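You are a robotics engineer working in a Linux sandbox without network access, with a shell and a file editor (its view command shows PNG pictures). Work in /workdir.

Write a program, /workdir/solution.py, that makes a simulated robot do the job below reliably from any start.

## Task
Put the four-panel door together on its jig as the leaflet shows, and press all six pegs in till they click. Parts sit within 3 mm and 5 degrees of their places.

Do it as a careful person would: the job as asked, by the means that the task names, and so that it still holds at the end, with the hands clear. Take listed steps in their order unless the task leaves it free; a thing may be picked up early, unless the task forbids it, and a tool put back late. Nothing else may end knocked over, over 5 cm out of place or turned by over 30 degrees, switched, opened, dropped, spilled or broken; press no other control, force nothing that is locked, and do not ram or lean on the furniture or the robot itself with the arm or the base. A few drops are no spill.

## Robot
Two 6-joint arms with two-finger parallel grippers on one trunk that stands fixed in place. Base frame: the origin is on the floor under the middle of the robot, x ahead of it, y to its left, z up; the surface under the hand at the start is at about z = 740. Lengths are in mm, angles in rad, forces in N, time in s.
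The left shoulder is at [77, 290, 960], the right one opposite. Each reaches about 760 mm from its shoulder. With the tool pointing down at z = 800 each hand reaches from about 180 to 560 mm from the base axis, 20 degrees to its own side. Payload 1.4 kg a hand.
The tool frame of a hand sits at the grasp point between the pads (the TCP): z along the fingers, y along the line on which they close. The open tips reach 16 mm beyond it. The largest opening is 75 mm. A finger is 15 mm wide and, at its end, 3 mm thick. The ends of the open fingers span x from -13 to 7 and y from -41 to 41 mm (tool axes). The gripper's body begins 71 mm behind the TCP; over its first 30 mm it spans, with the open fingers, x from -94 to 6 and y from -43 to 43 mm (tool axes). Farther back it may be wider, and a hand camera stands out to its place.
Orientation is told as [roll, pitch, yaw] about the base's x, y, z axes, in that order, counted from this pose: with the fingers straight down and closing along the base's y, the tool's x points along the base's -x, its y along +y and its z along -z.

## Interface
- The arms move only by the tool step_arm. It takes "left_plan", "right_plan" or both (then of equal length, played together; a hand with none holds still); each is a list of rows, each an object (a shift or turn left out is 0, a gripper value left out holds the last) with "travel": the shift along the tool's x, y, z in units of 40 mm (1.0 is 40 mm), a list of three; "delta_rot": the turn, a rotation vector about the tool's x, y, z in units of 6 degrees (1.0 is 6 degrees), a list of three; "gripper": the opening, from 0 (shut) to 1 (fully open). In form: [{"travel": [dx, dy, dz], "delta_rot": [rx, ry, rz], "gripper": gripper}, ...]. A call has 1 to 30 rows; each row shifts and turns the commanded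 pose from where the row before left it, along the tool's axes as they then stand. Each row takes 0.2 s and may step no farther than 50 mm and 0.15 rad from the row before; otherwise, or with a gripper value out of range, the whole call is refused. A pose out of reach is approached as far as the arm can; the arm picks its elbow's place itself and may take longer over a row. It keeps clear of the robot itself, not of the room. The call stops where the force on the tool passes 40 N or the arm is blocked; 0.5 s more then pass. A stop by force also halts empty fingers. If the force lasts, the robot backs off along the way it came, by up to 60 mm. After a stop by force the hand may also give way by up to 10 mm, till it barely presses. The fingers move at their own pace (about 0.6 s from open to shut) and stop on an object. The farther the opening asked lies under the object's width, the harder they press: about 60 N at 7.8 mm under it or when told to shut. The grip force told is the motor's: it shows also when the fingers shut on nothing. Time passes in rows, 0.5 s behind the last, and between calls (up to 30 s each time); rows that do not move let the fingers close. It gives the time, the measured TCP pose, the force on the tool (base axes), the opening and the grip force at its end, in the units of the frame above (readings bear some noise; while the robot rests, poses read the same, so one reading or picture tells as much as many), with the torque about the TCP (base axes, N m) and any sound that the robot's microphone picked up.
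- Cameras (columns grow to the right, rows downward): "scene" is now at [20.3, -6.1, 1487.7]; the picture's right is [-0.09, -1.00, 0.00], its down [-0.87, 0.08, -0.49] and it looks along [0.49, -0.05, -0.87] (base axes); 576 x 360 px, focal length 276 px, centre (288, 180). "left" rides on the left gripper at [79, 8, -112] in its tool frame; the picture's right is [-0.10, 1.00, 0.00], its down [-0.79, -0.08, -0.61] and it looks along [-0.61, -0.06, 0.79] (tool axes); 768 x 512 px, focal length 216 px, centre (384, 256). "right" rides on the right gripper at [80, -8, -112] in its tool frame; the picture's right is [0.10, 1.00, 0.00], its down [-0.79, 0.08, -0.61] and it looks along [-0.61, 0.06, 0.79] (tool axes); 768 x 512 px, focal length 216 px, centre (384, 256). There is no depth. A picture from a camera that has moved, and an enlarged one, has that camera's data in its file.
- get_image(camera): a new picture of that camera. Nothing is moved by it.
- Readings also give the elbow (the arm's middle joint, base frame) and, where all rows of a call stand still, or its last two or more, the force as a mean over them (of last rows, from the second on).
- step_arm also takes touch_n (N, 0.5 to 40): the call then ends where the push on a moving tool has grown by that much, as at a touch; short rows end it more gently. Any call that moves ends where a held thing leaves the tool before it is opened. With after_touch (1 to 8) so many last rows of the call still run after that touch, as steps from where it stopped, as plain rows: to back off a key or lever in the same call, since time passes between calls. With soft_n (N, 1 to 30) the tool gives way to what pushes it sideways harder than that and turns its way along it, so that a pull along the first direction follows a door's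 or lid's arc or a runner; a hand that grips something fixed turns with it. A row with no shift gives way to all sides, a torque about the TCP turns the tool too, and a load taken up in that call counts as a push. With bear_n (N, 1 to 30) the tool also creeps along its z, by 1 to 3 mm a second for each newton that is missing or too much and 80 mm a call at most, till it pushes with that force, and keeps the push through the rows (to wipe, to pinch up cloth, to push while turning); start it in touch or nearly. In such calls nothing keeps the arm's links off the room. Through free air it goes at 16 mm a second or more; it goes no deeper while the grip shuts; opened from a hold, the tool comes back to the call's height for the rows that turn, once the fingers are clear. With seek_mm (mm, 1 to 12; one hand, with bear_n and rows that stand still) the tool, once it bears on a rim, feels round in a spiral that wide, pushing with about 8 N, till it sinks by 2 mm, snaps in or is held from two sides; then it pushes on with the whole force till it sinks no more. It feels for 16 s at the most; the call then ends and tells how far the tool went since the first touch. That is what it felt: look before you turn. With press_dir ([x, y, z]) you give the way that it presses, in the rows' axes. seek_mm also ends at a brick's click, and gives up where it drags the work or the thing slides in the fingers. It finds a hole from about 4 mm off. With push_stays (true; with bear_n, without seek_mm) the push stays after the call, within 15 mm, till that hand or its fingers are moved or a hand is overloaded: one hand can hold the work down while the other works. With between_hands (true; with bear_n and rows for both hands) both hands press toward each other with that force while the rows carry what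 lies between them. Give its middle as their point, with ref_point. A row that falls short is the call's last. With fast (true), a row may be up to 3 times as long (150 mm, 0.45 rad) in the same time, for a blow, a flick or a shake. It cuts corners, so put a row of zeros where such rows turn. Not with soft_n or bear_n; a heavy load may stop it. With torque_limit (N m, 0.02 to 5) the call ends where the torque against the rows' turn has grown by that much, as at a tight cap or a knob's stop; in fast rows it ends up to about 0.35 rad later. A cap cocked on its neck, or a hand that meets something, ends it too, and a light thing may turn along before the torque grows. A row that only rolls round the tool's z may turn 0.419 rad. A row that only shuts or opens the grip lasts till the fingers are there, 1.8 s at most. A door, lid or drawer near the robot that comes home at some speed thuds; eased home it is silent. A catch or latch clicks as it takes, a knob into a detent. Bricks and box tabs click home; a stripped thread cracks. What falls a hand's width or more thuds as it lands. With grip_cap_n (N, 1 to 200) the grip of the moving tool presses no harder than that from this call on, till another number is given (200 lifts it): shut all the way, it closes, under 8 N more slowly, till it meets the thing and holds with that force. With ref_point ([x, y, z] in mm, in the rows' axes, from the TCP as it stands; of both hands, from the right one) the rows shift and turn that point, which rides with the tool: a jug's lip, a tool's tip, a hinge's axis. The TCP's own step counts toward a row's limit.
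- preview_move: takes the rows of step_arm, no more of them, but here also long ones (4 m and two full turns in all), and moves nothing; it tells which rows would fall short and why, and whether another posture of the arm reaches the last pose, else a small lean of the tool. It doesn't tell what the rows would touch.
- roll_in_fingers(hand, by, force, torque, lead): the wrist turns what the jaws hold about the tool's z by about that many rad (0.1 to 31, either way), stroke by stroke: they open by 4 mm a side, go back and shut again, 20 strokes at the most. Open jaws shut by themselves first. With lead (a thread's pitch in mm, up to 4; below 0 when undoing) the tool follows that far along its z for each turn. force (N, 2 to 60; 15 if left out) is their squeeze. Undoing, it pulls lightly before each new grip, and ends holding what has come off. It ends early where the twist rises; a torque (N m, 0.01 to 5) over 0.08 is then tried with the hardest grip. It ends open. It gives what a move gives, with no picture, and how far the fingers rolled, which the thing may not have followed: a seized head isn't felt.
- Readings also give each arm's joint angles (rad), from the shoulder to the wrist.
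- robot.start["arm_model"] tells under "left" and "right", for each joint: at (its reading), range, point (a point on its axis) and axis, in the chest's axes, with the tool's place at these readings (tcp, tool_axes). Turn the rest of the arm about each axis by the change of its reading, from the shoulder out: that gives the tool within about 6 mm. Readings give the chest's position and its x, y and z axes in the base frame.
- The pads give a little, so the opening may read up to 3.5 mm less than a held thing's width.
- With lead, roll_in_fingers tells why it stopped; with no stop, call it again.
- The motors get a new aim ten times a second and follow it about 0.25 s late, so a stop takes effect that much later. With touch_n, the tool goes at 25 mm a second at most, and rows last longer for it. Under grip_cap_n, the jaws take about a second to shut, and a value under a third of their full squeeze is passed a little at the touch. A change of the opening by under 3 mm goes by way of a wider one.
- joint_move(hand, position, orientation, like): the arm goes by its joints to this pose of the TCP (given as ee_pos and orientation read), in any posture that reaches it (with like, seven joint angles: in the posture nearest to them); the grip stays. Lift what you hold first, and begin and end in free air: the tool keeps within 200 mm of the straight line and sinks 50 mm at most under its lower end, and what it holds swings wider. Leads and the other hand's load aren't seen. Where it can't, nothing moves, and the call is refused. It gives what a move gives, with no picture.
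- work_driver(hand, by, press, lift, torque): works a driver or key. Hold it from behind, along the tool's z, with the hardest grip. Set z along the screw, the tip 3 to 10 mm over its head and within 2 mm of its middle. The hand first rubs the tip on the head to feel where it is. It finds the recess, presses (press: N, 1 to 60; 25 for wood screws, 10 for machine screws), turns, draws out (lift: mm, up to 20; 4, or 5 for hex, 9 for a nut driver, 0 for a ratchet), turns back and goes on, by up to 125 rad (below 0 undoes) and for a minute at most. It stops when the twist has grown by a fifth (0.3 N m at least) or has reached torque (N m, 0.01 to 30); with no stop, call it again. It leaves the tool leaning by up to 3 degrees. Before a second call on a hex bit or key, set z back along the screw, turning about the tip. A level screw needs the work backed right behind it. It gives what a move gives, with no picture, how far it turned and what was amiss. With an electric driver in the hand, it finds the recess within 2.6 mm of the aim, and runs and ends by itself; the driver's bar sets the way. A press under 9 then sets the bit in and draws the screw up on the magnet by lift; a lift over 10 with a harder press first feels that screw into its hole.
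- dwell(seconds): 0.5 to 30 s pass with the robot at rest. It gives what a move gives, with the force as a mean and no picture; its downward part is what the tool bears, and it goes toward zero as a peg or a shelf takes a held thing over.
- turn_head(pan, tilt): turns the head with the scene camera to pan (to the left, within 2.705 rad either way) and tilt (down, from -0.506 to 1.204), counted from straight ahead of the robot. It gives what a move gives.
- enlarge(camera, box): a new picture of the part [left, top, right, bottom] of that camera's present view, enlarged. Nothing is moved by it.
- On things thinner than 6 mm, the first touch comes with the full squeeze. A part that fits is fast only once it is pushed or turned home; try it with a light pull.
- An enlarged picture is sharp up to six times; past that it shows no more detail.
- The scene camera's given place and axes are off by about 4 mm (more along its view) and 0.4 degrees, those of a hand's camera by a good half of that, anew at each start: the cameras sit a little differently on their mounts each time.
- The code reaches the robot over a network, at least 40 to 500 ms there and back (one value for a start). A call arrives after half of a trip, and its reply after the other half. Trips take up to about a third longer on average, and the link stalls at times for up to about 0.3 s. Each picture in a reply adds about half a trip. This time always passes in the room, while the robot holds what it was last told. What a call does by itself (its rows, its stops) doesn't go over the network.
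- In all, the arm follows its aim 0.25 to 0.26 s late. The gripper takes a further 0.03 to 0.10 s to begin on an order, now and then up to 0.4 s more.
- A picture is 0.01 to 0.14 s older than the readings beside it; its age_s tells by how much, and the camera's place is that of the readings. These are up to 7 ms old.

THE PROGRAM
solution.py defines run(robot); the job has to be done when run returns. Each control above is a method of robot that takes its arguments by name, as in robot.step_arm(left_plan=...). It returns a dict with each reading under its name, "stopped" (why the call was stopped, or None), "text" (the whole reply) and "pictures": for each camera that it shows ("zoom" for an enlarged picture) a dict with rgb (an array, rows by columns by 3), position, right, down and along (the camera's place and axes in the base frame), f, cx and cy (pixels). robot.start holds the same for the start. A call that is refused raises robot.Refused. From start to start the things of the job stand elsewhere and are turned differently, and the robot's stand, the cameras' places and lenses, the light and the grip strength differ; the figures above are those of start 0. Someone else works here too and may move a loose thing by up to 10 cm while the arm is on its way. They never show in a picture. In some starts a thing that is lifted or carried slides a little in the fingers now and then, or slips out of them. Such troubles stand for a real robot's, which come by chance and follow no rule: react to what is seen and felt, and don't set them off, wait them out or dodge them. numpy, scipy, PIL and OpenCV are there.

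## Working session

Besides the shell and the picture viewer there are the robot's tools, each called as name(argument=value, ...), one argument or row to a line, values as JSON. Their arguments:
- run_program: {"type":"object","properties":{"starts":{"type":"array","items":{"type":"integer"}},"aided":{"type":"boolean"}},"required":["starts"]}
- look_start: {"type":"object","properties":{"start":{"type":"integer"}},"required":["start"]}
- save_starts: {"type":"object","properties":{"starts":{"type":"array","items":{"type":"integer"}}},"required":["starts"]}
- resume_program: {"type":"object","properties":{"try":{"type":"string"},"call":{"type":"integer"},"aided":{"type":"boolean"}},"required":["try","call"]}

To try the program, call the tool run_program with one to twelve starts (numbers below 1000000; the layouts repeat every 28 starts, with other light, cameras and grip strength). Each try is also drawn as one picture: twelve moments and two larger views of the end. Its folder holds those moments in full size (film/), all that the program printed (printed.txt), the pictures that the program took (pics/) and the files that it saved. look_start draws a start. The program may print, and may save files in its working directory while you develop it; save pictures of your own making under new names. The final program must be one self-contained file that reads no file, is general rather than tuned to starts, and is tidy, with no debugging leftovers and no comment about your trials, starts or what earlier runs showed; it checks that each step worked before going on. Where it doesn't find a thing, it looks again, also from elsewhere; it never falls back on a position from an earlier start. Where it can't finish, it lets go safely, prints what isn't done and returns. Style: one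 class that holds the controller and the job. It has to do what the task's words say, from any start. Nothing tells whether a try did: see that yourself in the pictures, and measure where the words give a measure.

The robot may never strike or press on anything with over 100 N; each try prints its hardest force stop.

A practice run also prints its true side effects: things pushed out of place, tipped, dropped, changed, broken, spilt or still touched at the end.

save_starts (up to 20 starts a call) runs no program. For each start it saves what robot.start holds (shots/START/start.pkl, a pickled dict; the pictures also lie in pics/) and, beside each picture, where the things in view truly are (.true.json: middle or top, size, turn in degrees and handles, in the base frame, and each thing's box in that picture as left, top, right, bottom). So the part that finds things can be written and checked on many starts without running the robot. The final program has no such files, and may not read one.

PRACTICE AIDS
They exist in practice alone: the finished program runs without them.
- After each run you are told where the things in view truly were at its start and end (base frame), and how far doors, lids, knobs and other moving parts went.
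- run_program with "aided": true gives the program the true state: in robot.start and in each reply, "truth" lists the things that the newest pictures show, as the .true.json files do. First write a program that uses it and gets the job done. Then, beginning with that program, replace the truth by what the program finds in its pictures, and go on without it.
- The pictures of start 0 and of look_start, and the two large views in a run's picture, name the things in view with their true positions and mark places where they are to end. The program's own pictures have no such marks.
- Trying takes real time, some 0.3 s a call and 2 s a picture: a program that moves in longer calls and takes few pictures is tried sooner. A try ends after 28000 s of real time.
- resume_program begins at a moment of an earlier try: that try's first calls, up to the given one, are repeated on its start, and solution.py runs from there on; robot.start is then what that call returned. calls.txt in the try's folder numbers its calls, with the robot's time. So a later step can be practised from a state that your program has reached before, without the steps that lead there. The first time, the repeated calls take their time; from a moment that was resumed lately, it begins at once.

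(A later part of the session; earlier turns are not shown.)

```bash
cd /workdir; cat src/60_plan.py src/75_fetch.py src/85_job.py exp/dev.py exp/full.py
```

```text
    # ---------------------------------------------------------------- planning

    def room(self, arm, poses):
        """How far the joints stay from their limits at true TCP poses."""
        return self.joints(arm, poses, self.joints(arm, self.tool(arm))[0] - arm.q)[1]

    def gaps(self, points, ignore=None):
        """Distance of points from the things on the table. Clutter is taken to rise from its rim."""
        gap = self.sample(self.clutter, (points - TABLE_MAP[0, 0])[..., 1::-1] / CELL + .5)
        gap = np.minimum(np.maximum(gap, .8 * gap + .6 * (points[..., 2] - TABLE_Z - 20)), 30)
        for t in self.things:
            kind = "room for a peg" if t.kind == "peg" else t.kind
            near = (abs(points - t.pose[:3, 3]) < SHAPES[kind].radius + 30).all(-1)
            if t is not ignore and near.any():
                gap[near] = np.minimum(gap[near], self.distance(kind, apply(inv(t.pose), points[near])))
        return gap

    def clearance(self, poses, opening, ignore=None, off_table=True):
        """The least room round the hand at each of the poses; the fingertips may be let near the table."""
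        if not len(poses):
            return np.zeros(0)
        jaw = FINGER + (0, opening / 2, 0)
        points = np.einsum("nij,mj->nmi", poses[:, :3, :3], np.vstack([jaw, jaw * (1, -1, 1), BODY])) + poses[:, None, :3, 3]
        height = points[..., 2] - TABLE_Z
        height[:, :-len(BODY)] += 0 if off_table else 10
        gap = np.minimum(self.gaps(points, ignore), height)
        gap[:, -len(BODY):] -= 8
        return gap.min(1)

    def grasp_costs(self, part, places, spare=SPARE_OPENING):
        """For each arm and grasp, the cost of holding the part at all these places; inf where it can't."""
        ways = GRASPS[part.kind]
        poses = np.array(places)[:, None] @ ways.poses
        room = np.array([self.room(arm, poses).min(0) for arm in self.arms.values()])
        gap, reached = np.zeros(len(ways.cost)), room.max(0) > .05
        if reached.any():
            gap[reached] = np.min([self.clearance(T[reached], ways.width + spare, part) for T in poses], 0)
        cost = ways.cost + .15 / np.clip(room, .01, .3) + 4 / np.clip(gap, 1, 6)
        return np.where((room > .05) & (gap > 2.5), cost, np.inf)

    @staticmethod
    def turns_for(part, y):
        """The turns, 0 or half round, in which a part may go into its place."""
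        if part.kind == "stile":
            return [0]
        if part.kind == "rail":
            return [turn for turn, side in ((0, 1), (np.pi, -1)) if part.groove == -side * np.sign(y)]
        return [0, np.pi]

    def slot_costs(self, part, slots):
        """The cost of each arm and grasp for sliding a part in, by its place and its turn."""
        span = {"rail": (-100, -56), "stile": (-158, -147), "panel": (-171, -112), "muntin": (-150, -92)}[part.kind]
        return {(slot, turn): self.grasp_costs(part, [self.jig.pose @ flat(x, slot[2], BOARD, turn) for x in span], 6)
                for slot in slots for turn in self.turns_for(part, slot[2])}

    def free_spots(self, part):
        """Poses on the open table, before the robot, where a part can be passed on or gripped anew."""
        size = SHAPES[part.kind].corners[:, :2].max(0) + 30
        outline = np.array([(x, y, 10) for x in np.linspace(-1, 1, 9) for y in np.linspace(-1, 1, 15)]) * (*size, 1)
        spots = [flat(x, y, TABLE_Z, yaw) for x in range(260, 561, 50) for y in range(-400, 401, 50)
                 for yaw in np.arange(-np.pi, np.pi, np.pi / 6)]
        points = np.array([apply(T, outline) for T in spots])
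        return [T for T, gap in zip(spots, self.gaps(points, part).min(1)) if gap > 2]

    def route(self, part, slots):
        """The cheapest way of a part to one of these places, or to a spot where it is put down first."""
        arms, ways = list(self.arms.values()), GRASPS[part.kind].poses
        here, there = self.grasp_costs(part, [part.pose]), self.slot_costs(part, slots)
        routes = [(here + cost, None, slot, turn) for (slot, turn), cost in there.items()]
        if there and np.isfinite(here.min()) and min(r[0].min() for r in routes) > 7:
            onward = np.min(list(there.values()), 0)
            spots = np.array(self.free_spots(part))
            reach = np.array([self.room(arm, spots[:, None] @ ways) for arm in arms]).swapaxes(0, 1)
            reach = np.where(reach > .05, .15 / np.clip(reach, .01, .3), np.inf)
            rough = (here + reach).min((1, 2)) + (onward + reach).min((1, 2))
            for spot in spots[np.argsort(rough + np.hypot(spots[:, 0, 3] - 350, spots[:, 1, 3]) / 400)[:20]]:
                cost = self.grasp_costs(part, [spot])
                routes.append((here + cost + (cost + onward).min() + 2, spot, None, 0))
        cost, spot, slot, turn = min(routes, key=lambda r: r[0].min(), default=(here + np.inf, None, None, 0))
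        arm, way = np.unravel_index(cost.argmin(), cost.shape)
        return SimpleNamespace(part=part, cost=cost.min(), arm=arms[arm], grasp=ways[way], spot=spot, slot=slot, turn=turn)

    # ---------------------------------------------------------------- pushing far parts within reach

    @staticmethod
    def poke_poses(arm, points, lean, side):
        """TCP poses with the shut fingertips low at points, leaning outward, their straight edge facing to one side."""
        T = pose(turn=(0, -lean, 0)) @ DOWN @ flat(0, 0, 0, side * np.pi / 2)
        T = moved(T, (0, 0, 4 + 3 * abs(np.sin(lean))) - apply(T, (.75, 0, 16)))
        out = points - arm.base[:2]
        return flats(points[..., 0], points[..., 1], TABLE_Z, np.arctan2(out[..., 1], out[..., 0])) @ T

    def poke_room(self, arm, points, side, part):
        """For each lean, how much room the arm and the hand have with the fingertips at points; 1 is ample."""
        poses = np.array([self.poke_poses(arm, points, lean, side) for lean in POKE_LEANS])
        room = np.minimum(self.room(arm, poses) / .1, 1)
        room[room > 0] = np.minimum(room[room > 0], self.clearance(poses[room > 0], 0, part, False) / 8)
        return room

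    def strokes(self, kind, outward, lean):
        """Straight pushes all round a part, in its axes: their starts, their ends and how they leave it (x, y, yaw).

        outward holds directions away from the arm's base, one for each set of pushes.
        """
        half = SHAPES[kind].corners[:, :2].max(0)
        shares = (-.8, -.45, 0, .45, .8)
        aims = np.array([(*np.roll((sign, share), axis) * half, np.pi / 2 * (axis + sign + 1) + slant)
                         for axis in (0, 1) for sign in (-1, 1) for slant in (-.6, 0, .6)
                         for share in (shares if half[axis] < half[1 - axis] else (-.5, 0, .5))])
        way = np.exp(1j * aims[:, 2])
        blade = np.exp(1j * np.asarray(outward))[:, None] * np.tan(max(lean, 0)) * (7 if kind == "panel" else 13)

        def gap(z):
            return self.distance(kind, np.stack([z.real, z.imag, np.full(z.shape, 9)], -1)) - 5

        start = aims[:, 0] + 1j * aims[:, 1] - 50 * way + 0 * blade
        for _ in range(70):
            start += way * (np.minimum(gap(start), gap(start - 1.4 * blade)) > 7)
        shift, yaw, ends = np.zeros_like(start), np.zeros(start.shape), []
        spread = np.linalg.norm(SHAPES[kind].corners[SHAPES[kind].corners[:, 2] == 0][0, :2])
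        for step in range(1, 71):
            for tip in (start + way * step, start + way * step - blade):
                axes = np.exp(1j * yaw)
                at = (tip - shift) / axes
                normal = np.exp(1j * np.angle(gap(at - .5) - gap(at + .5) + 1j * (gap(at - .5j) - gap(at + .5j))))
                lever = 1j * (at + 5 * normal) / spread
                sticking = way / axes - lever * (way / axes / lever).real * abs(lever) ** 2 / (1 + abs(lever) ** 2)
                force = normal * np.exp(1j * np.clip(np.angle(sticking / normal), -FRICTION_ANGLE, FRICTION_ANGLE))
                spin = (force * lever.conj()).real
                size = np.maximum(-gap(at), 0) / np.maximum(((force + lever * spin) / normal).real, .3)
                shift, yaw = shift + size * force * axes, yaw + size * spin / spread
            if step in (20, 33, 50, 70):
                ends.append((start, start + way * step, shift, yaw))
        return [np.concatenate(column, 1) for column in zip(*ends)]

    def stroke_costs(self, arm, part, chart, places, yaws):
        """The cost of every push of the part at these places and yaws, the pose it leads to, its start and its end."""
        out = part.pose[:2, 3] - arm.base[:2]
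        lean = np.clip((np.linalg.norm(out) - 490) / 250, 0, 1)
        start, end, shift, turn = self.strokes(part.kind, np.arctan2(out[1], out[0]) - yaws, lean)
        places, axes = places[..., None, None].astype(np.complex64), np.exp(1j * yaws)[:, None]
        start, end, goal = (places + (z * axes).astype(np.complex64) for z in (start, end, shift))
        left = (((end - start) / (start - complex(*arm.base[:2]))).imag > 0).astype(int)
        room = np.minimum(*[chart.room[(left, *self.cells(chart, z)[:2])] for z in (start, end)])
        halfway = self.cells(chart, (places + goal) / 2, yaws[:, None] + turn / 2)
        cost = 1 + abs(end - start) / 100 + np.where(room > .4, 1 - room, 100) + chart.blocked[halfway]
        return cost, goal, yaws[:, None] + turn, start, end

    @staticmethod
    def cells(chart, places, yaws=0):
        """Indices of poses in a chart."""
        at, (nx, ny, turns) = (places - chart.places[0, 0]) / 10, chart.blocked.shape
        return (np.clip(np.rint(at.real), 0, nx - 1).astype(np.int16), np.clip(np.rint(at.imag), 0, ny - 1).astype(np.int16),
                np.rint(yaws * turns / np.pi).astype(np.int16) % turns)

    def push_chart(self, arm, part):
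        """For the poses round a part: how many pushes it takes from there till it can be gripped."""
        x, y = part.pose[:2, 3]
        x, y = np.meshgrid(x + np.arange(-140, 101, 10), y + np.arange(-280, 281, 10), indexing="ij")
        yaws = np.arange(18) * np.pi / 18
        poses = flats(x[..., None], y[..., None], TABLE_Z, yaws)
        half = SHAPES[part.kind].corners[:, :2].max(0)
        rim = np.array([(a * half[0], b * half[1], 6, 1) for a in (-1, -.5, 0, .5, 1) for b in (-1, -.5, 0, .5, 1)
                        if max(abs(a), abs(b)) == 1])
        gap = self.gaps((poses @ rim.T).swapaxes(-1, -2)[..., :3], part).min(-1)
        chart = SimpleNamespace(places=x + 1j * y, blocked=np.clip(6 - gap, 0, 12).astype(np.float32) / 2, room=np.array(
            [self.poke_room(arm, np.stack([x, y], -1), side, part).max(0) for side in (-1, 1)], np.float32))
        chart.blocked[[0, -1]] = chart.blocked[:, [0, -1]] = 30
        ready, ways = np.zeros(gap.shape, bool), GRASPS[part.kind]
        for grasp in ways.poses[ways.handy]:
            tried = ~ready & (gap > 0)
            tried[tried] = self.room(arm, poses[tried] @ grasp) > .09
            ready[tried] = self.clearance(poses[tried] @ grasp, ways.width + SPARE_OPENING, part) > 3
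        cost, goal, yaw, _, _ = self.stroke_costs(arm, part, chart, chart.places, yaws)
        goal = np.ravel_multi_index(self.cells(chart, goal, yaw), gap.shape)
        steps = np.where(ready, 0, 30.0)
        for _ in range(25):
            chart.steps = gaussian_filter(steps + chart.blocked, .6, mode=("nearest", "nearest", "wrap")).astype(np.float32)
            steps = np.where(ready, 0, np.minimum((cost + chart.steps.ravel()[goal]).min(-1), 30))
        return chart

    def best_stroke(self, arm, part, chart):
        """The TCP poses along the most useful push, and the pose in which it should leave the part."""
        cost, goal, yaw, start, end = (a.ravel() for a in self.stroke_costs(
            arm, part, chart, np.array(complex(*part.pose[:2, 3])), np.array([yaw_of(part.pose)])))
        at = (goal - chart.places[0, 0]) / 10
        cost = cost + map_coordinates(chart.steps, [at.real, at.imag, yaw * 18 / np.pi], order=1, mode="grid-wrap")
        for k in np.argsort(cost)[:40]:
            line = np.linspace(start[k], end[k], 5)
            points = np.stack([line.real, line.imag], -1).astype(float)
            side = 1 if ((end[k] - start[k]) / (start[k] - complex(*arm.base[:2]))).imag > 0 else -1
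            room = self.poke_room(arm, points, side, part).min(1) - .2 * abs(POKE_LEANS - .2)
            poses = self.poke_poses(arm, points, POKE_LEANS[room.argmax()], side)
            if cost[k] < 30 and room.max() > .15 and self.clearance(poses[:1], 0, None, False)[0] > 2:
                self.trace("stroke", round(float(cost[k]), 1), points[[0, -1]].ravel(), POKE_LEANS[room.argmax()], side, room.max())
                return poses, flat(goal[k].real, goal[k].imag, TABLE_Z, yaw[k])
        raise Setback("the %s can't be pushed within reach" % part.kind)

    def fetch(self, part):
        """Push a part that can't be gripped where it lies, stroke by stroke, till it can."""
        charts = [(arm, self.push_chart(arm, part)) for arm in self.arms.values()
                  if np.linalg.norm(part.pose[:2, 3] - arm.base[:2]) < 800]
        if not charts:
            raise Setback("the %s lies beyond reach" % part.kind)
        here = np.array(complex(*part.pose[:2, 3])), yaw_of(part.pose)
        arm, chart = min(charts, key=lambda pair: pair[1].steps[self.cells(pair[1], *here)])
        for _ in range(14):
            poses, expected = (inv(part.pose) @ T for T in self.best_stroke(arm, part, chart))
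            self.approach(arm, part, poses[0], 0, (60, 28))
            poses, expected = part.pose @ poses, part.pose @ expected
            self.glide(arm, poses[0], stride=8)
            self.glide(arm, *poses[1:], stride=8, free=False)
            back = moved(poses[-1], 8 * unit(poses[0][:3, 3] - poses[-1][:3, 3]))
            self.glide(arm, back, self.above(arm, back, 50), stride=12, free=False)
            before, change = part.pose, twist(part.pose, expected)
            for share in (1, .7, 1.3, .35, 0):
                part.pose = moved(before, change * share)
                if self.look(arm, [part]) is not None and self.seen(part):
                    break
            else:
                return self.survey()
            self.trace("stroked", share, twist(expected, part.pose)[:2], np.degrees(twist(expected, part.pose)[5]))
            if np.isfinite(self.grasp_costs(part, [part.pose]).min()):
                return

    # ---------------------------------------------------------------- the job

    def release(self, arm):
        """Put down what a hand still holds, or open it where it is, and lift it clear."""
        part = arm.held
        if part and arm.width < 2.5:
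            self.things = [t for t in self.things if t is not part]
            part = arm.held = None
        if part is None:
            self.set_grip(arm, min(arm.width + 10, 75))
            return self.glide(arm, self.above(arm, self.tool(arm), 30), stride=10, free=False)
        part.pose = self.tool(arm) @ arm.grasp
        x, y, z = self.on_jig(part)
        if part.kind != "peg" and z < BOARD + 12 and -175 < x < 0 and abs(y) < 150:
            clear = {"rail": -100, "stile": -160, "panel": -171, "muntin": -150}[part.kind]
            self.glide(arm, moved(self.tool(arm), self.jig.pose[:3, 0] * min(clear - x, 0)), stride=5, free=False)
        spots = np.array(self.free_spots(part))
        cost = .15 / np.clip(self.room(arm, spots @ inv(arm.grasp)), 1e-3, .3) + np.hypot(spots[:, 0, 3] - 350, spots[:, 1, 3]) / 200
        cost += 20 * (self.clearance(spots @ inv(arm.grasp), arm.width + SPARE_OPENING, part, False) < 3)
        self.put_down(arm, spots[cost.argmin()])

    def persist(self, step, *arguments):
        """Do a step. After each setback, free the hands, look over the table anew and try again."""
        for attempt in range(7):
            try:
                if attempt:
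                    for arm in self.arms.values():
                        if not arm.parked and not (arm.held and arm.held.kind == "peg" and arm.width > 2.5):
                            self.release(arm)
                    if self.things:
                        self.survey()
                return step(*arguments)
            except Setback as setback:
                self.trace("SETBACK", setback)
                reason = str(setback)
                print("Setback:", reason)
        raise Setback(reason)

    def find_bearings(self, arm):
        """Find out how a hand truly stands, by looks at the jig."""
        self.use(arm)
        found = 0
        for x, y, height in ((-110, 90, 100), (-150, 150, 70), (-160, 60, 130), (-120, 130, 150), (-140, 100, 60)):
            self.travel(arm, self.jig.pose @ grasp_pose(x, -y * arm.side, 0, .4, height))
            found += self.look(arm) is not None
            if found == 2:
                return
        raise Setback("the %s hand's camera doesn't find the jig" % arm.name)

    def add_part(self, slots):
        """Bring a part to one of these places and lead it in."""
        arm, slot = self.bring(slots)
        part = arm.held
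        {"rail": self.enter_rail, "stile": self.enter_stile}.get(part.kind, self.enter_between_rails)(arm, slot)
        part.placed = slot
        if part.kind == "rail":
            self.look(arm, [part])
        return part

    def empty(self, places):
        return [place for place in places if not any(t.placed == place for t in self.things)]

    def assemble(self):
        for arm in self.arms.values():
            self.persist(self.calibrate, arm)
        self.persist(self.survey)
        for arm in self.arms.values():
            self.persist(self.find_bearings, arm)
        for stage in STAGES:
            if stage[0][0] == "stile":
                self.persist(self.close_rails)
            while self.empty(stage):
                self.trace("=====", stage[0][0])
                self.persist(self.seat, self.persist(self.add_part, self.empty(stage)))
        self.persist(self.square, 1.5)
        for hole in self.empty(HOLES):
            self.trace("=====", hole)
            self.persist(self.set_peg, hole)
        self.persist(self.square, 1.2)

    def run(self):
        try:
            self.assemble()
            print("The door is together and pegged.")
        except (Setback, self.robot.Refused) as reason:
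            print("Stopped: %s. Not in place: %s." % (reason, ", ".join(place[0] for place in self.empty(SLOTS + HOLES)) or "none"))
        for arm in self.arms.values():
            for step in [self.release] * bool(arm.held) + [self.park] * (not arm.parked):
                try:
                    step(arm)
                except (Setback, self.robot.Refused) as reason:
                    print("The %s hand isn't clear: %s." % (arm.name, reason))
import pickle,os,time,sys,json
np.set_printoptions(precision=1,suppress=True,linewidth=200)
class Proxy:
    def __init__(s,r,n=0): s._r=r; s.n=n; s.start=r.start; s.Refused=r.Refused; s.t=0
    def __getattr__(s,k):
        f=getattr(s._r,k)
        def g(**kw):
            s.n+=1; r=f(**kw)
            if r.get("time_s"): s.t=r["time_s"]
            if r.get("stopped"): LOG("STOPPED",r["stopped"])
            i=r["text"].find("heard")
            if i>=0: LOG("SOUND",r["text"][i:i+120].replace("\n"," | "),r.get("heard"))
            s.last=r
            return r
        return g
C=None; DUMP=False
def LOG(*a):
    with open("log.txt","a") as f: print(f"[{C.robot.n if C else 0}]",*a,file=f)
def P6(T,ref=None):
    if ref is not None: T=inv(ref)@T
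    e=Rotation.from_matrix(T[:3,:3]).as_euler("xyz",degrees=True)
    return "(%.1f %.1f %.1f | %.1f %.1f %.1f)"%(*T[:3,3],*e)
def draw(p,res,s=1):
    im=np.clip(255*(p['rgb'][:,:,::-1]/255.)**.8,0,255).astype(np.uint8)
    im=cv2.resize(im,None,fx=s,fy=s,interpolation=cv2.INTER_CUBIC)
    for e in res.edges:
        if e.picture is p:
            for u,tr,er in zip(e.pixel,e.trust,e.error):
                c=(0,255,0) if tr>.2 and abs(er)<2.5*e.noise else (0,0,255) if tr>.2 else (255,128,0)
                cv2.circle(im,(int(u[0]*s*16-8),int(u[1]*s*16-8)),12,c,-1,cv2.LINE_AA,4)
    return im
def trace(self,what,*a):
    if what=="look":
        arm,pics,res,near,worked,d=a
        LOG("look",arm.name,"ok" if worked else "FAIL",d[:3],np.degrees(d[3:])," ".join(f"{t.kind[:2]}{'*' if t.rides else ''}:{t.found}/{t.shown}" for t in near if t.shown>9))
        if DUMP: pickle.dump(([{k:v for k,v in p.items() if k!='image'} for p in pics],self.gains[arm.name],res.camera,near,arm.mount,arm.width),open(f'l{self.robot.n:04d}.pkl','wb'))
        for k,p in enumerate(pics): cv2.imwrite(f"v{self.robot.n:04d}_{k}.jpg",draw(p,res),[1,85])
    else: LOG(what,*[x.kind[:2]+P6(x.pose,self.jig.pose) if hasattr(x,'kind') else x for x in a])
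DoorAssembly.trace=trace
_play=DoorAssembly.play
def play(self,arm,poses,grip=None,**o):
    r=_play(self,arm,poses,grip,**o)
    with open("joints.txt","a") as f: print(self.robot.n,arm.side,int(bool(r["stopped"])),*np.r_[self.joints(arm,arm.command)[0],arm.q,arm.force,r[arm.name+"_moment"],np.delete(r[arm.name+"_joint angles"],2)].round(5).tolist(),file=f)
    return r
DoorAssembly.play=play
def checkpoint(c,name):
    r=c.robot; st={k:v for k,v in c.__dict__.items() if k!="robot"}
    pickle.dump((r.n,r.start,st),open(f"cp_{name}.pkl","wb")); LOG("checkpoint",name,"t=%.0f"%r.t)
def begin(robot,resume=None):
    global C
    if resume and robot.start["time_s"]>1:
        n,start,st=pickle.load(open(resume,"rb")); c=DoorAssembly.__new__(DoorAssembly); c.__dict__.update(st)
        c.robot=Proxy(robot,n); c.robot.start=start; C=c; return c,True
    C=c=DoorAssembly(Proxy(robot)); return c,False
def true_world(c):
    s=int(os.getcwd().split("start")[-1].split("_")[0])%28; T={}
    for cam in ('scene','left','right'):
        for t in json.load(open(f'/workdir/shots/{s}/pics/000_{cam}.true.json'))['things']: T[(t['name'],tuple(t['centre']))]=t
    tr=list(T.values()); pg=min([t for t in tr if 'peg' in t['name']],key=lambda t:t['centre'][0])['centre']
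    c.jig=thing('jig',flat(pg[0]+151,pg[1]+194,740)); c.things=[c.jig,thing('rack',flat(pg[0]+90,pg[1],740),RESTING)]
    c.things+=[thing('peg',flat(pg[0]+36*k,pg[1],744),RESTING*(1,1,0,0,0,0)) for k in range(6)]
    for t in tr:
        kind={'end rail':'rail','lock rail':'rail','short muntin':'muntin','raised panel':'panel','loose door stile':'stile'}.get(t['name'])
        if kind:
            o=thing(kind,flat(*t['centre'][:2],740,np.radians(t['yaw'])+(-np.pi/2 if kind=='rail' else np.pi/2)),RESTING); o.name=t['name']; o.groove=int(o.name=='end rail'); c.things.append(o)
def grasp_at(x,y,yaw,tilt,clear=3):
    z=clear+16*np.cos(tilt)+max(6.5*np.sin(tilt),-5*np.sin(tilt))
    return flat(x,y,z,yaw)@pose(turn=(0,-tilt,0))@DOWN
_persist=DoorAssembly.persist
def persist(self,step,*a):
    r=_persist(self,step,*a)
    if step.__name__ in("seat","set_peg","find_bearings","square"):
        self.cp=getattr(self,"cp",0)+1; checkpoint(self,"%02d"%self.cp); LOG("cpu %.0f wall %.0f"%(time.process_time(),time.time()-T0))
    return r
DoorAssembly.persist=persist
T0=time.time()
def run(robot):
    c,res=begin(robot,RESUME)
    c.run()
RESUME=None; DUMP=False
```

```bash
cd /workdir; cat src/70_handle.py
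```

```text
    # ---------------------------------------------------------------- handling parts

    def use(self, arm):
        """Clear the way for an arm."""
        for other in self.arms.values():
            if other is not arm and not other.parked:
                self.park(other)
        arm.parked = False

    def loose(self, kind):
        return [t for t in self.things if t.kind == kind and not t.placed]

    def sight(self, arm, part, **options):
        """Look at a part that has to be in view."""
        tool = self.look(arm, [part], **options)
        if tool is None or not self.seen(part):
            raise Setback("the %s isn't where it was" % part.kind)
        return tool

    def approach(self, arm, part, place, opening, heights):
        """Come down toward a TCP pose given in a part's axes, looking at the part from each height."""
        planned = part.pose
        self.use(arm)
        self.travel(arm, self.above(arm, part.pose @ place, heights[0]), grip=opening)
        self.sight(arm, part)
        self.glide(arm, self.above(arm, part.pose @ place, heights[1]))
        tool = self.sight(arm, part)
        if np.linalg.norm(twist(planned, part.pose) * LEVER) > 14:
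            raise Setback("the %s lies differently" % part.kind)
        return tool

    def pick(self, arm, part, grasp):
        """Grip a part and measure how it sits in the fingers."""
        width = GRASPS[part.kind].width
        self.approach(arm, part, grasp, width + SPARE_OPENING, (65, 22))
        self.glide(arm, part.pose @ grasp, stride=10)
        self.settle(arm, part.pose @ grasp, 1.5, 3)
        self.set_grip(arm, 0, grip_cap_n=20)
        tool = self.look(arm, [part])
        if tool is None or not -4.5 < arm.width - width < 2.5:
            raise Setback("the fingers missed the %s" % part.kind)
        arm.held, part.rides, arm.grasp = part, True, inv(tool) @ part.pose

    def let_go(self, arm, level, spare):
        """Open the fingers from a part that rests at this height, and rise."""
        part, tool = arm.held, self.tool(arm)
        T = tool @ arm.grasp
        self.set_grip(arm, arm.width + spare)
        part.pose, part.rides, arm.held = flat(*T[:2, 3], level, yaw_of(T)), False, None
        self.glide(arm, self.above(arm, tool, 30), stride=10, free=False)

    def put_down(self, arm, spot):
        part = arm.held
        self.travel(arm, self.above(arm, spot @ inv(arm.grasp), 25))
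        self.look(arm)
        self.glide(arm, moved(spot, [0, 0, -2]) @ inv(arm.grasp), stride=8, free=False)
        self.let_go(arm, spot[2, 3], SPARE_OPENING)
        self.look(arm, [part])

    def bring(self, slots):
        """Pick up a part for one of these places, by way of the table if need be. Returns the arm and the place."""
        kind = slots[0][0]
        for _ in range(9):
            costs = [(self.grasp_costs(part, [part.pose]).min(), part) for part in self.loose(kind)]
            handy = [part for cost, part in sorted(costs, key=lambda pair: pair[0]) if np.isfinite(cost)]
            far = [part for cost, part in costs if not np.isfinite(cost)]
            if kind == "rail" and handy and handy[0].groove is None:
                self.inspect(handy[0])
                continue
            routes = (self.route(part, slots) for part in handy)
            route = next((route for route in routes if np.isfinite(route.cost)), None)
            if route is None and not far:
                raise Setback("no fitting %s can be found and gripped" % kind)
            if route is None:
                self.fetch(min(far, key=lambda part: part.pose[0, 3]))
                continue
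            self.trace("route", route.slot, route.cost, route.arm.name, route.part.pose[:2, 3], route.grasp[:3, 3], route.grasp[:3, 2],
                       route.spot is not None and (route.spot[:2, 3], yaw_of(route.spot)))
            arm, part = route.arm, route.part
            self.pick(arm, part, route.grasp)
            if route.spot is None:
                arm.grasp = arm.grasp @ flat(0, 0, 0, route.turn)
                part.groove = part.groove and part.groove * round(np.cos(route.turn))
                return arm, route.slot
            self.put_down(arm, route.spot)
        raise Setback("the %s can't be gripped the right way" % kind)

    def held_at(self, arm, lead, x, y, yaw=0, z=-2):
        """The TCP's pose with the point lead ahead of the held part's middle at (x, y) on the jig; yaw in degrees."""
        return self.jig.pose @ flat(x, y, BOARD + z, np.radians(yaw)) @ flat(-lead, 0) @ inv(arm.grasp)

    def on_jig(self, part, point=(0, 0, 0)):
        return apply(inv(self.jig.pose) @ part.pose, point)

    def rails(self):
        """The rails on the jig, from right to left."""
        return sorted((t for t in self.things if t.kind == "rail" and t.placed), key=lambda t: self.on_jig(t)[1])

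    def stile(self):
        return next(t for t in self.things if t.kind == "stile")

    def enter_rail(self, arm, slot):
        """Put one corner of the tenon into the mortise, bring it to that side, then straighten and push."""
        part, (_, home, y) = arm.held, slot

        def goal(x, aside, yaw=0, z=-2):
            return self.held_at(arm, RAIL_END, x, y + aside, yaw, z)

        self.travel(arm, goal(-24, 3, 8, 28))
        self.look(arm)
        for low in (-2, -4, -2, -6):
            self.glide(arm, goal(-22, 3, 8, 7))
            self.look(arm)
            self.glide(arm, goal(-17, 3, 8, low - 3), stride=5, free=False)
            self.glide(arm, goal(8, 3, 8, low), stride=4, free=False)
            self.glide(arm, goal(8, -6, 8, low), goal(12, -5, 2, low), goal(18, -3), goal(27, 0), stride=3, free=False)
            self.look(arm, learn=False)
            self.trace("rail", part)
            if self.on_jig(part)[0] > home - 2:
                self.glide(arm, goal(22, 0, -np.sign(y), -1), stride=3, free=False)
                self.let_go(arm, TABLE_Z + BOARD, 12)
                return
            self.glide(arm, goal(-15, 0, 0, 0), stride=6, free=False)
        raise Setback("the rail's tenon doesn't go in")

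    def enter_between_rails(self, arm, slot):
        """Lead a panel or muntin in between the rails' tenons, outer corner first, and on into the grooves."""
        part, side = arm.held, int(np.sign(slot[2]))
        lead, rails = 27.3 if part.kind == "panel" else 4.6, [self.rails()[k] for k in (1, 1 + side)]

        def goal(x, y, yaw=0, z=0):
            return self.held_at(arm, lead, x, y, -side * yaw, z)

        self.travel(arm, goal(-146, slot[2], 6, 28))
        self.look(arm, rails)
        for low in (0, -2, -4, -6):
            self.glide(arm, goal(-145, slot[2], 6, 7))
            self.look(arm, rails)
            inner, outer = (self.on_jig(rail, (-RAIL_END, 0, 0)) for rail in rails)
            play = side * (outer[1] - inner[1]) - 2 * (TENON_SIDE + TONGUE_SIDE)
            first = outer[1] - side * (TENON_SIDE + TONGUE_SIDE + max(3, play / 2))
            middle = inner[1] + side * (TENON_SIDE + TONGUE_SIDE + max(2, play / 2))
            x = max(inner[0], outer[0])
            self.trace("play", inner, outer, play)
            self.glide(arm, goal(x - 11, first, 6, low - 1.5), stride=5, free=False)
            self.glide(arm, goal(x + 1, first, 6, low), goal(x + 1, middle + side, 6, low), goal(x + 10, middle, 0, low - 1.5),
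                       goal(-84, (2 * middle + slot[2]) / 3, 0, low - 1.5), stride=3, free=False)
            self.look(arm, rails, learn=False)
            self.trace("entered", part, *rails)
            if self.on_jig(part, (lead, 0, 0))[0] > -98:
                self.let_go(arm, TABLE_Z + BOARD, 8)
                return
            self.glide(arm, goal(-143, middle, 0, 0), stride=6, free=False)
        raise Setback("the %s doesn't go in between the rails" % part.kind)

    def enter_stile(self, arm, slot):
        """Lead the stile aslant onto the three tenons, one after the other. Each that is in follows it sideways."""
        part, rails = arm.held, self.rails()
        side = 1 if inv(arm.grasp)[1, 3] > 0 else -1
        tips = [self.on_jig(rail, (-RAIL_END, 0, 0)) for rail in rails]

        def goal(k, depth, aside, slant, z=-.5):
            T = flat(tips[k + 1][0] + depth, tips[k + 1][1] + aside, BOARD + z, side * np.radians(slant))
            return self.jig.pose @ T @ flat(-17, -k * RAIL_PITCH) @ inv(arm.grasp)

        def mortise(k):
            return self.on_jig(part, (17, k * RAIL_PITCH, 0)) - tips[k + 1]

        self.travel(arm, goal(-side, -8, 0, 4, 25))
        self.look(arm)
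        self.glide(arm, goal(-side, -6, 0, 4, 6))
        self.look(arm)
        self.glide(arm, goal(-side, -6, 0, 4, -1.5), stride=5, free=False)
        for k, slant, deep, last in ((-side, 4, 11.5, 4), (0, 3.6, 10.5, 3.2), (side, 2.4, 11.5, 0)):
            offset = 0
            for aside in (0, 0, .8, -.8, 0, 1.6, -1.6, .8, -.8, 2.4, -2.4):
                for _ in range(4):
                    self.glide(arm, goal(k, 3.5, aside + offset, slant), stride=2, free=False)
                    self.look(arm, learn=False)
                    miss = mortise(k)[1] - aside
                    self.trace("  at", k, aside, offset, mortise(k), part)
                    if abs(miss) < .5:
                        break
                    offset -= .8 * miss
                self.glide(arm, goal(k, deep, aside + offset, last), stride=2, free=False)
                self.look(arm, learn=False)
                self.trace("tapped", k, mortise(k), part)
                if mortise(k)[0] > 7.6:
                    break
            else:
                raise Setback("the stile doesn't go onto the tenons")
        self.let_go(arm, TABLE_Z + BOARD, 6)

    def overlook(self, targets, x=-95, y=0):
        """Look at things on the jig from above a point of it; from elsewhere too if they don't show."""
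        ways = [(arm, self.jig.pose @ grasp_pose(x, y, yaw, tilt, 70), abs(yaw) + 2 * abs(tilt - .2) + 3 * arm.parked)
                for arm in self.arms.values() for yaw in (0, -.5, .5) for tilt in (.2, .4, .6)]
        ways.sort(key=lambda way: way[2] + .15 / np.clip(self.room(*way[:2]), 1e-3, .3))
        for arm, goal, _ in ways[:3]:
            self.use(arm)
            self.travel(arm, goal, grip=75)
            if self.look(arm, targets) is not None and all(self.seen(t) for t in targets):
                return
        raise Setback("the door can't be made out")

    def push(self, start, end, targets, missing=None):
        """Move the shut fingertips over the board from start to end, both on the jig, and lift them again.

        With missing, a function that tells how far the work has yet to go, they creep on till it is there.
        """
        start, end = np.array(start, float), np.array(end, float)
        ahead = unit(end - start)
        ways = [(arm, np.arctan2(ahead[1], ahead[0]) + turn, tilt) for arm in self.arms.values()
                for turn in (np.pi / 2, -np.pi / 2) for tilt in np.arange(-.3, .65, .1)]

        def tips(way, at, z=0):
            T = grasp_pose(0, 0, *way[1:], 4 + z)
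            return self.jig.pose @ moved(T, np.r_[at - apply(T, (0, 0, 12))[:2], BOARD])

        def cost(way):
            room = self.room(way[0], np.array([tips(way, start), tips(way, end)])).min()
            gap = self.clearance(tips(way, start)[None], 0)[0]
            return .15 / np.clip(room, 1e-3, .3) + 4 / np.clip(gap, .1, 6) + 4 * (way[2] - .2) ** 2 + 2 * way[0].parked

        way = min(ways, key=cost)
        arm = way[0]
        self.trace("push", arm.name, way[1:], cost(way))
        self.use(arm)
        self.travel(arm, tips(way, start, 22), grip=0)
        self.look(arm, targets)
        self.glide(arm, tips(way, start), stride=10)
        self.glide(arm, tips(way, end), stride=4, free=False)
        for _ in range(10 if missing else 0):
            self.look(arm, targets, learn=False)
            self.trace("creep", end, missing(), *targets)
            if missing() < .4 or not all(self.seen(t) for t in targets):
                break
            end = end + ahead * np.clip(.7 * missing(), .8, 1.5)
            self.glide(arm, tips(way, end), free=False)
        self.glide(arm, tips(way, end - 12 * ahead), tips(way, end - 12 * ahead, 35), stride=10, free=False)
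        return arm

    def seat(self, part):
        """Push a part along the jig till it sits in its place."""
        _, home, y = part.placed
        rear = SHAPES[part.kind].corners[:, 0].max() + 3
        spots = (-90, 90) if part.kind == "stile" else (0,)
        for extra in (8, 12, 16, 22, None):
            backs = [self.on_jig(part, (0, spot, 0)) for spot in spots]
            short = [home - back[0] for back in backs]
            if max(short) < (1 if part.kind in ("stile", "rail") else 2):
                return
            if extra is None:
                raise Setback("the %s doesn't go home" % part.kind)
            x, aside, _ = backs[np.argmax(short)] if min(short) < 1 else self.on_jig(part)
            before = part.pose
            arm = self.push((x - rear - 8, aside), (home - rear + extra, aside), [part])
            for part.pose in (self.jig.pose @ flat(home, y, BOARD), before):
                if self.look(arm, [part] + self.rails()) is not None and self.seen(part):
                    break
            else:
                self.overlook([part], home, y)
            self.trace("pushed", part, *self.rails())

    def close_rails(self):
        """Push the end rails in against the panels, so that the three tenons stand as the stile's mortises do."""
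        rails = self.rails()
        self.overlook(rails)
        for side in (1, -1):
            rail = rails[1 + side]
            splay = side * (self.on_jig(rail, (-RAIL_END, 0, 0)) - self.on_jig(rails[1], (-RAIL_END, 0, 0)))[1] - RAIL_PITCH
            self.trace("splay", side, splay, *rails)
            if splay > 1.5:
                self.push((-98, self.on_jig(rail, (-42, 0, 0))[1] + side * 28), (-98, side * (RAIL_PITCH + 16.6)), [rail])
                self.overlook(rails)

    def square(self, within):
        """Push the loose stile along itself till the door is square within so many mm."""
        stile = self.stile()
        for _ in range(4):
            self.overlook([stile], -110)
            x, y, _ = self.on_jig(stile)
            self.trace("square", stile)
            if abs(y) < within:
                return
            side = np.sign(y)
            self.push((x, y + side * 141), (x, y + side * 133), [stile], lambda: side * self.on_jig(stile)[1])
        if abs(y) > 2:
            raise Setback("the door stays out of square")
```

```bash
cd /workdir; cat src/55_survey.py src/80_pegs.py
```

```text
    # ---------------------------------------------------------------- finding things

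    @staticmethod
    def distance(kind, points):
        """Signed distance of points, in a thing's own axes, from its blocks."""
        planes, points = SHAPES[kind].planes, np.asarray(points)
        depths = planes[..., :3] @ points.reshape(-1, 3).T + planes[..., 3:]
        return depths.max(1).min(0).reshape(points.shape[:-1])

    def footprint(self, t, level=9):
        """Distance of each cell of the table's map from a thing."""
        local = apply(inv(t.pose), TABLE_MAP)
        local[..., 2] = level
        near = np.hypot(local[..., 0], local[..., 1]) < SHAPES[t.kind].radius + 40
        away = np.full(near.shape, 40.0)
        away[near] = self.distance(t.kind, local[near])
        return away

    def map_table(self):
        """Enlarged pictures from the head, and how much each cell of the table's map looks like each material."""
        whole = self.picture("scene")
        camera = self.camera_pose(whole)
        tiles = [self.picture("scene", whole, camera, (x, y, TABLE_Z), 3)
                 for x, side in ((640, 480), (310, 440)) for y in (-side, 0, side)]
        for picture in [whole] + tiles:
            pixel = self.project(picture, camera, TABLE_MAP)
            inside = ((pixel > 2) & (pixel < np.array(picture["rgb"].shape[1::-1]) - 2)).all(-1)
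            seen = self.sample(cv2.GaussianBlur(picture["image"], (0, 0), .7), pixel)
            image = seen if picture is whole else np.where(inside[..., None], seen, image)
        colour = self.chroma(image)
        image *= np.exp(4.9 - np.median(colour[..., 2][self.mismatch(colour, TABLE) < 2]))
        return SimpleNamespace(tiles=tiles, camera=camera, image=image, maps=self.likeness({"image": image}, .3))

    def matches(self, kind, layers, yaws):
        """For each cell, how well a thing of this kind fits there, and at which yaw.

        Each layer is a map with the band of distances from the thing in which it should be high.
        """
        reach = int(SHAPES[kind].radius / CELL) + 8
        steps = np.arange(-reach, reach + 1) * CELL
        scores = []
        for yaw in yaws:
            score = 0
            for layer, level, low, high in layers:
                cells = np.stack(np.broadcast_arrays(steps[:, None], steps[None], level), -1)
                away = self.distance(kind, apply(flat(0, 0, 0, -yaw), cells))
                band = ((away > low) & (away < high)).astype(np.float32)
                score = score + cv2.filter2D(layer, -1, band / band.sum(), borderType=cv2.BORDER_CONSTANT)
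            scores.append(score / len(layers))
        return np.max(scores, 0), np.asarray(yaws)[np.argmax(scores, 0)]

    def match_at(self, kind, score, yaw, doubt):
        cell = np.unravel_index(score.argmax(), score.shape)
        return thing(kind, flat(*TABLE_MAP[cell][:2], TABLE_Z, yaw[cell]), doubt)

    def find_fixtures(self, view):
        """The jig, the rack and the pegs that stand in it; None unless they show clearly."""
        table, dark = view.maps[..., TABLE], view.maps[..., [MAT, RACK, PEG]].sum(-1)
        wood = view.maps[..., WOOD]
        score, yaw = self.matches("jig", [(dark + wood, 4, -np.inf, 0), (wood, 12, -np.inf, 0), (table, 4, 4, 14)],
                                  np.arange(-.6, .61, .05))
        jig = self.match_at("jig", score, yaw, TOUCHED)
        outside = self.footprint(jig, 4) > 6
        score, yaw = self.matches("rack", [(dark * outside, 9, -np.inf, 0), (table, 9, 7, 13)], np.arange(0, np.pi, .06))
        rack = self.match_at("rack", score, yaw, TOUCHED)
        self.fit(view.tiles, view.camera, np.zeros((6, 6)), [jig, rack], [jig, rack], (5, 3, 2))
        if not (self.seen(jig) and self.seen(rack)):
            return None
        jig.doubt, rack.doubt = None, RESTING
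        pegs = [thing("peg", rack.pose @ flat((k - 2.5) * RACK_PITCH, 0, 4), STANDS / 2) for k in range(6)]
        return [jig, rack] + pegs

    def find_parts(self, view, fixed, wanted):
        """The loose parts that show on the map, at most so many of each kind."""
        free = np.min([self.footprint(t) for t in fixed if t.kind != "peg"], 0) > 4
        board = self.footprint(self.jig, 4) < 8
        ground = view.maps[..., TABLE] + view.maps[..., MAT] * board
        wood = view.maps[..., WOOD] + view.maps[..., RACK] * ~board
        scores = {kind: self.matches(kind, [((view.maps[..., ORANGE] if kind == "panel" else wood) * free, 9, -np.inf, 1),
                                            (np.maximum(ground, .7 * ~free), 9, 8, 14)], np.arange(0, np.pi, np.pi / 48))
                  for kind in wanted if wanted[kind]}
        parts = []
        for _ in range(2 * sum(wanted.values())):
            kinds = [kind for kind in scores if sum(t.kind == kind for t in parts) < wanted[kind]]
            kind = max(kinds, key=lambda kind: scores[kind][0].max(), default=None)
            if kind is None or scores[kind][0].max() < .65:
                break
            part = self.match_at(kind, *scores[kind], TOUCHED)
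            if self.distance("jig", apply(inv(self.jig.pose) @ part.pose, (0, 0, 4))) < 0:
                part.pose[2, 3] += BOARD
            self.fit(view.tiles, view.camera, np.zeros((6, 6)), fixed + parts + [part], [part], (5, 3, 2))
            self.trace("found", part, round(float(scores[kind][0].max()), 2), part.found, part.shown)
            taken = self.footprint(part) < 8
            for other in scores if self.seen(part) else [kind]:
                scores[other][0][taken] = 0
            if self.seen(part):
                part.doubt = RESTING
                parts.append(part)
        return parts

    def face_stile(self, view, stile):
        """Turn the stile's axes so that its holes, and so its groove, are at +x."""
        spots = np.array([(x, k * RAIL_PITCH + y, THICK) for x in (5.7, 7.7, 9.7) for y in (-2, 0, 2) for k in (-1, 0, 1)])
        shade = [0, 0]
        for tile in view.tiles:
            pixels = self.project(tile, view.camera, apply(stile.pose, [spots, spots * (-1, 1, 1)]))
            inside = ((pixels > 2) & (pixels < np.array(tile["rgb"].shape[1::-1]) - 2)).all((0, 2))
            shade += (self.sample(tile["image"], pixels).mean(-1) * inside).sum(1)
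        if shade[1] < shade[0]:
            stile.pose = stile.pose @ flat(0, 0, 0, np.pi)

    def map_clutter(self, view):
        """Signed distance of each cell from whatever else stands about, and from the table's edge."""
        odd = self.mismatch(self.chroma(cv2.blur(view.image, (3, 3))), TABLE) > 2.5
        known = [self.footprint(t, 4 if t.kind == "jig" else 9) for t in self.things]
        odd &= (np.min(known, 0) > 16) & (TABLE_MAP[..., 0] > 300)
        odd = cv2.morphologyEx(odd.astype(np.uint8), cv2.MORPH_CLOSE, np.ones((3, 3)))
        _, labels, stats, _ = cv2.connectedComponentsWithStats(cv2.morphologyEx(odd, cv2.MORPH_OPEN, np.ones((4, 4))))
        odd = ((stats[labels, cv2.CC_STAT_AREA] * CELL ** 2 > 3000) & (labels > 0)).astype(np.uint8)
        return CELL * (cv2.distanceTransform(1 - odd, cv2.DIST_L2, 5) - cv2.distanceTransform(odd, cv2.DIST_L2, 5))

    def survey(self):
        """Look over the table, with the arms out of the way, for every part that isn't on the jig yet."""
        for arm in self.arms.values():
            if not arm.parked:
                self.park(arm)
        self.note(self.robot.turn_head(pan=.12 * np.sin(2 * self.surveys), tilt=1.0 - .06 * np.sin(1.3 * self.surveys)))
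        self.surveys += 1
        view = self.map_table()
        if not self.things:
            self.things = self.find_fixtures(view) or []
            if not self.things:
                raise Setback("the jig and the peg rack can't be made out")
            self.jig = self.things[0]
        fixed = [t for t in self.things if t.placed or t.kind not in GRASPS]
        known = [t for t in self.things if not t.placed and t.kind in GRASPS]
        wanted = {kind: sum(slot[0] == kind for slot in SLOTS) - sum(t.kind == kind for t in fixed) for kind in GRASPS}
        parts = self.find_parts(view, fixed, wanted)
        for k, part in enumerate(parts):
            same = [t for t in known if t.kind == part.kind and np.linalg.norm(t.pose[:3, 3] - part.pose[:3, 3]) < 6
                    and abs(np.sin(yaw_of(t.pose) - yaw_of(part.pose))) < .06]
            if same:
                parts[k], same[0].groove = same[0], None
            elif part.kind == "stile":
                self.face_stile(view, part)
        self.things = fixed + parts
        self.clutter = self.map_clutter(view)

    def read_grooves(self, arm, rail, tool, end):
        """Tell from the notches beside one of its tenons which sides of a rail are grooved; None if unclear."""
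        camera = tool @ arm.mount
        picture = self.picture(arm.name, self.robot.start["pictures"][arm.name], camera, apply(rail.pose, (end * 55, 0, 9)), 5)
        ys, zs = np.arange(12.2, 16.1, .25), np.arange(15.5, 2, -.25)
        notches = []
        for side in (1, -1):
            face = np.stack(np.broadcast_arrays(end * 54.6, side * ys[None], zs[:, None]), -1)
            patch = self.sample(picture["image"], self.project(picture, camera, apply(rail.pose, face)))
            shade = np.log(patch.reshape(len(zs), 2, -1, 3).mean(2) + 3)
            steps = shade[:-3] - shade[3:]
            notches.append(float(abs(2 * steps[4:-4] - steps[:-8] - steps[8:]).max()))
        self.trace("grooves", np.round(notches, 2).tolist())
        if max(notches) < .5 or any(.3 < notch < .5 for notch in notches):
            return None
        return int(notches[0] > .4) - int(notches[1] > .4)

    def inspect(self, rail):
        """Look at a rail's ends from close by till it is clear which of its sides are grooved."""
        views = [(end, offset, tilt) for end in (1, -1) for offset in (45, 20, 70) for tilt in np.arange(0, .75, .1)]
        poses = np.array([grasp_pose(end * offset, 0, np.pi * (end > 0), tilt, 26) for end, offset, tilt in views])
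        beyond = np.array([abs(apply(T, self.arms["left"].mount[:3, 3])[0]) for T in poses])
        room = np.array([self.room(arm, rail.pose @ poses) for arm in self.arms.values()])
        cost = abs(beyond - 150) / 20 + .15 / np.clip(room, .01, .3) + [(2 * (tilt - .3)) ** 2 for _, _, tilt in views]
        cost[(room < .05) | (self.clearance(rail.pose @ poses, 54, rail) < 6)] = np.inf
        for _ in range(4):
            side, k = np.unravel_index(cost.argmin(), cost.shape)
            if not np.isfinite(cost[side, k]):
                break
            arm = self.arms[HANDS[side]]
            tool = self.approach(arm, rail, poses[k], 54, (45, 0))
            rail.groove = self.read_grooves(arm, rail, tool, views[k][0])
            if rail.groove is not None:
                return
            cost[side] += [3 * (end == views[k][0]) for end, _, _ in views]
            cost[side, k] = np.inf
        raise Setback("a rail's grooves can't be made out")

    # ---------------------------------------------------------------- pegs

    def peg_stances(self, arm, point, peg):
        """For each tilt of the fingers, the least cost of holding the peg at a point, and the heading for it."""
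        headings = np.arctan2(*(point - arm.base)[1::-1]) + np.arange(-1, 1.1, .25)
        poses = np.array([flat(*point, yaw) @ peg_grasp(tilt) for tilt in PEG_TILTS for yaw in headings])
        room = np.minimum(self.room(arm, poses), self.room(arm, flat(0, 0, 22) @ poses))
        gap = self.clearance(poses, 22, peg)
        cost = np.where((room > .04) & (gap > 1), .15 / np.clip(room, .01, .3) + 2 / np.clip(gap, 1, 6), np.inf)
        cost = cost.reshape(len(PEG_TILTS), -1) + (headings - headings.mean()) ** 2
        return cost.min(1), headings[cost.argmin(1)]

    def peg_route(self, mouth):
        """The best arm, peg and grasp for a hole, with the headings at the peg and at the hole."""
        routes = []
        begun = [peg for peg in self.loose("peg") if np.linalg.norm(peg.pose[:2, 3] - mouth[:2]) < 8]
        for arm in self.arms.values():
            there, leave = self.peg_stances(arm, mouth - (0, 0, HOLE_DEPTH), begun[0] if begun else None)
            for peg in begun or self.loose("peg"):
                here, take = self.peg_stances(arm, peg.pose[:3, 3], peg)
                cost = here + there + 4 * (PEG_TILTS - .25) ** 2 + .2 * arm.parked - arm.side * peg.pose[0, 3] / 1000
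                k = cost.argmin()
                routes.append((cost[k], arm, peg, peg_grasp(PEG_TILTS[k]), take[k], leave[k]))
        if not routes or not np.isfinite(min(r[0] for r in routes)):
            raise Setback("no peg can be brought to the hole")
        return min(routes, key=lambda r: r[0])[1:]

    def draw_peg(self, arm, peg, grasp, heading):
        """Grip a standing peg and pull lightly. Returns whether it came out."""
        def goal():
            return flat(*peg.pose[:3, 3], heading) @ grasp

        self.use(arm)
        self.travel(arm, self.above(arm, goal(), 50), grip=22)
        self.sight(arm, peg)
        self.glide(arm, self.above(arm, goal(), 18))
        self.sight(arm, peg, around=apply(peg.pose, (0, 0, 22)))
        self.glide(arm, goal(), stride=6)
        self.settle(arm, goal(), 1.8, 6)
        self.set_grip(arm, 0, grip_cap_n=45)
        tool = self.look(arm)
        if tool is None or not 4 < arm.width < 9:
            raise Setback("the fingers missed the peg")
        arm.held, peg.rides, arm.grasp = peg, True, inv(tool) @ flat(*peg.pose[:3, 3], heading)
        self.trace("peg grasp", inv(arm.grasp)[:3, 3] - grasp[:3, 3], arm.width)
        self.glide(arm, self.above(arm, tool, 22), stride=4, free=False)
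        self.trace("peg drawn", self.tool(arm)[2, 3] - tool[2, 3], arm.force)
        return self.tool(arm)[2, 3] > tool[2, 3] + 9

    def mouth(self, hole):
        """The middle of a hole's rim."""
        if hole[1] > 0:
            return apply(self.jig.pose, (*hole[1:], DOOR_TOP))
        return apply(self.stile().pose, (17 - HOLE_INSET, hole[2], THICK))

    def sink_peg(self, arm, hole, heading):
        """Feel the held peg into a hole and press it down. Returns whether it clicked."""
        peg, clicks = arm.held, self.clicks

        def goal(x, y, z):
            return flat(*self.mouth(hole), heading) @ flat(x, y, z) @ inv(arm.grasp)

        self.use(arm)
        self.travel(arm, goal(0, 0, 20))
        self.sight(arm, peg, around=self.mouth(hole) + (0, 0, 22), zoom=4)
        self.trace("peg grasp", arm.grasp[:3, 3], arm.grasp[:3, 2], arm.width)
        for x, y in ((0, 0), (-1, 0), (-2.5, 0), (2.5, 0), (0, 2), (0, -2), (-5, 0), (5, 0)):
            self.glide(arm, goal(x, y, 5), stride=5, free=False)
            self.look(arm, [self.stile()] * (hole[1] < 0), around=self.mouth(hole))
            self.settle(arm, goal(x, y, 4), 1, 2)
            self.glide(arm, goal(x, y, -HOLE_DEPTH), stride=2.5, free=False)
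            self.look(arm, learn=False)
            self.trace("peg at", x, y, peg.pose[:3, 3] - self.mouth(hole), arm.force, self.stile())
            if peg.pose[2, 3] < self.mouth(hole)[2] - 3.5:
                break
        else:
            raise Setback("the peg doesn't find its hole")
        for force in (8, 12, 16, 20, 24):
            if self.clicks == clicks:
                self.press(arm, force)
                self.trace("pressed", force, arm.force)
        return self.clicks > clicks

    def set_peg(self, hole):
        """Bring a peg to a hole and press it till it clicks. One that stays silent is tried with a pull."""
        for _ in range(4):
            arm = next((arm for arm in self.arms.values() if arm.held), None)
            loose = True
            if arm is None:
                arm, peg, grasp, take, arm.heading = self.peg_route(self.mouth(hole))
                self.trace("peg route", arm.name, peg.pose[:3, 3], grasp[:3, 2], take, arm.heading)
                in_door = np.linalg.norm(peg.pose[:2, 3] - self.mouth(hole)[:2]) < 8
                loose = self.draw_peg(arm, peg, grasp, take) or not in_door
            fast = not loose or self.sink_peg(arm, hole, arm.heading)
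            peg = arm.held
            self.play(arm, [arm.read])
            self.set_grip(arm, 18)
            peg.pose, peg.rides, arm.held = flat(*self.mouth(hole) - (0, 0, HOLE_DEPTH)), False, None
            peg.placed = hole if fast else None
            self.glide(arm, self.above(arm, self.tool(arm), 25), stride=6, free=False)
            if fast:
                return
            self.trace("NO CLICK")
        raise Setback("the peg doesn't click")
```

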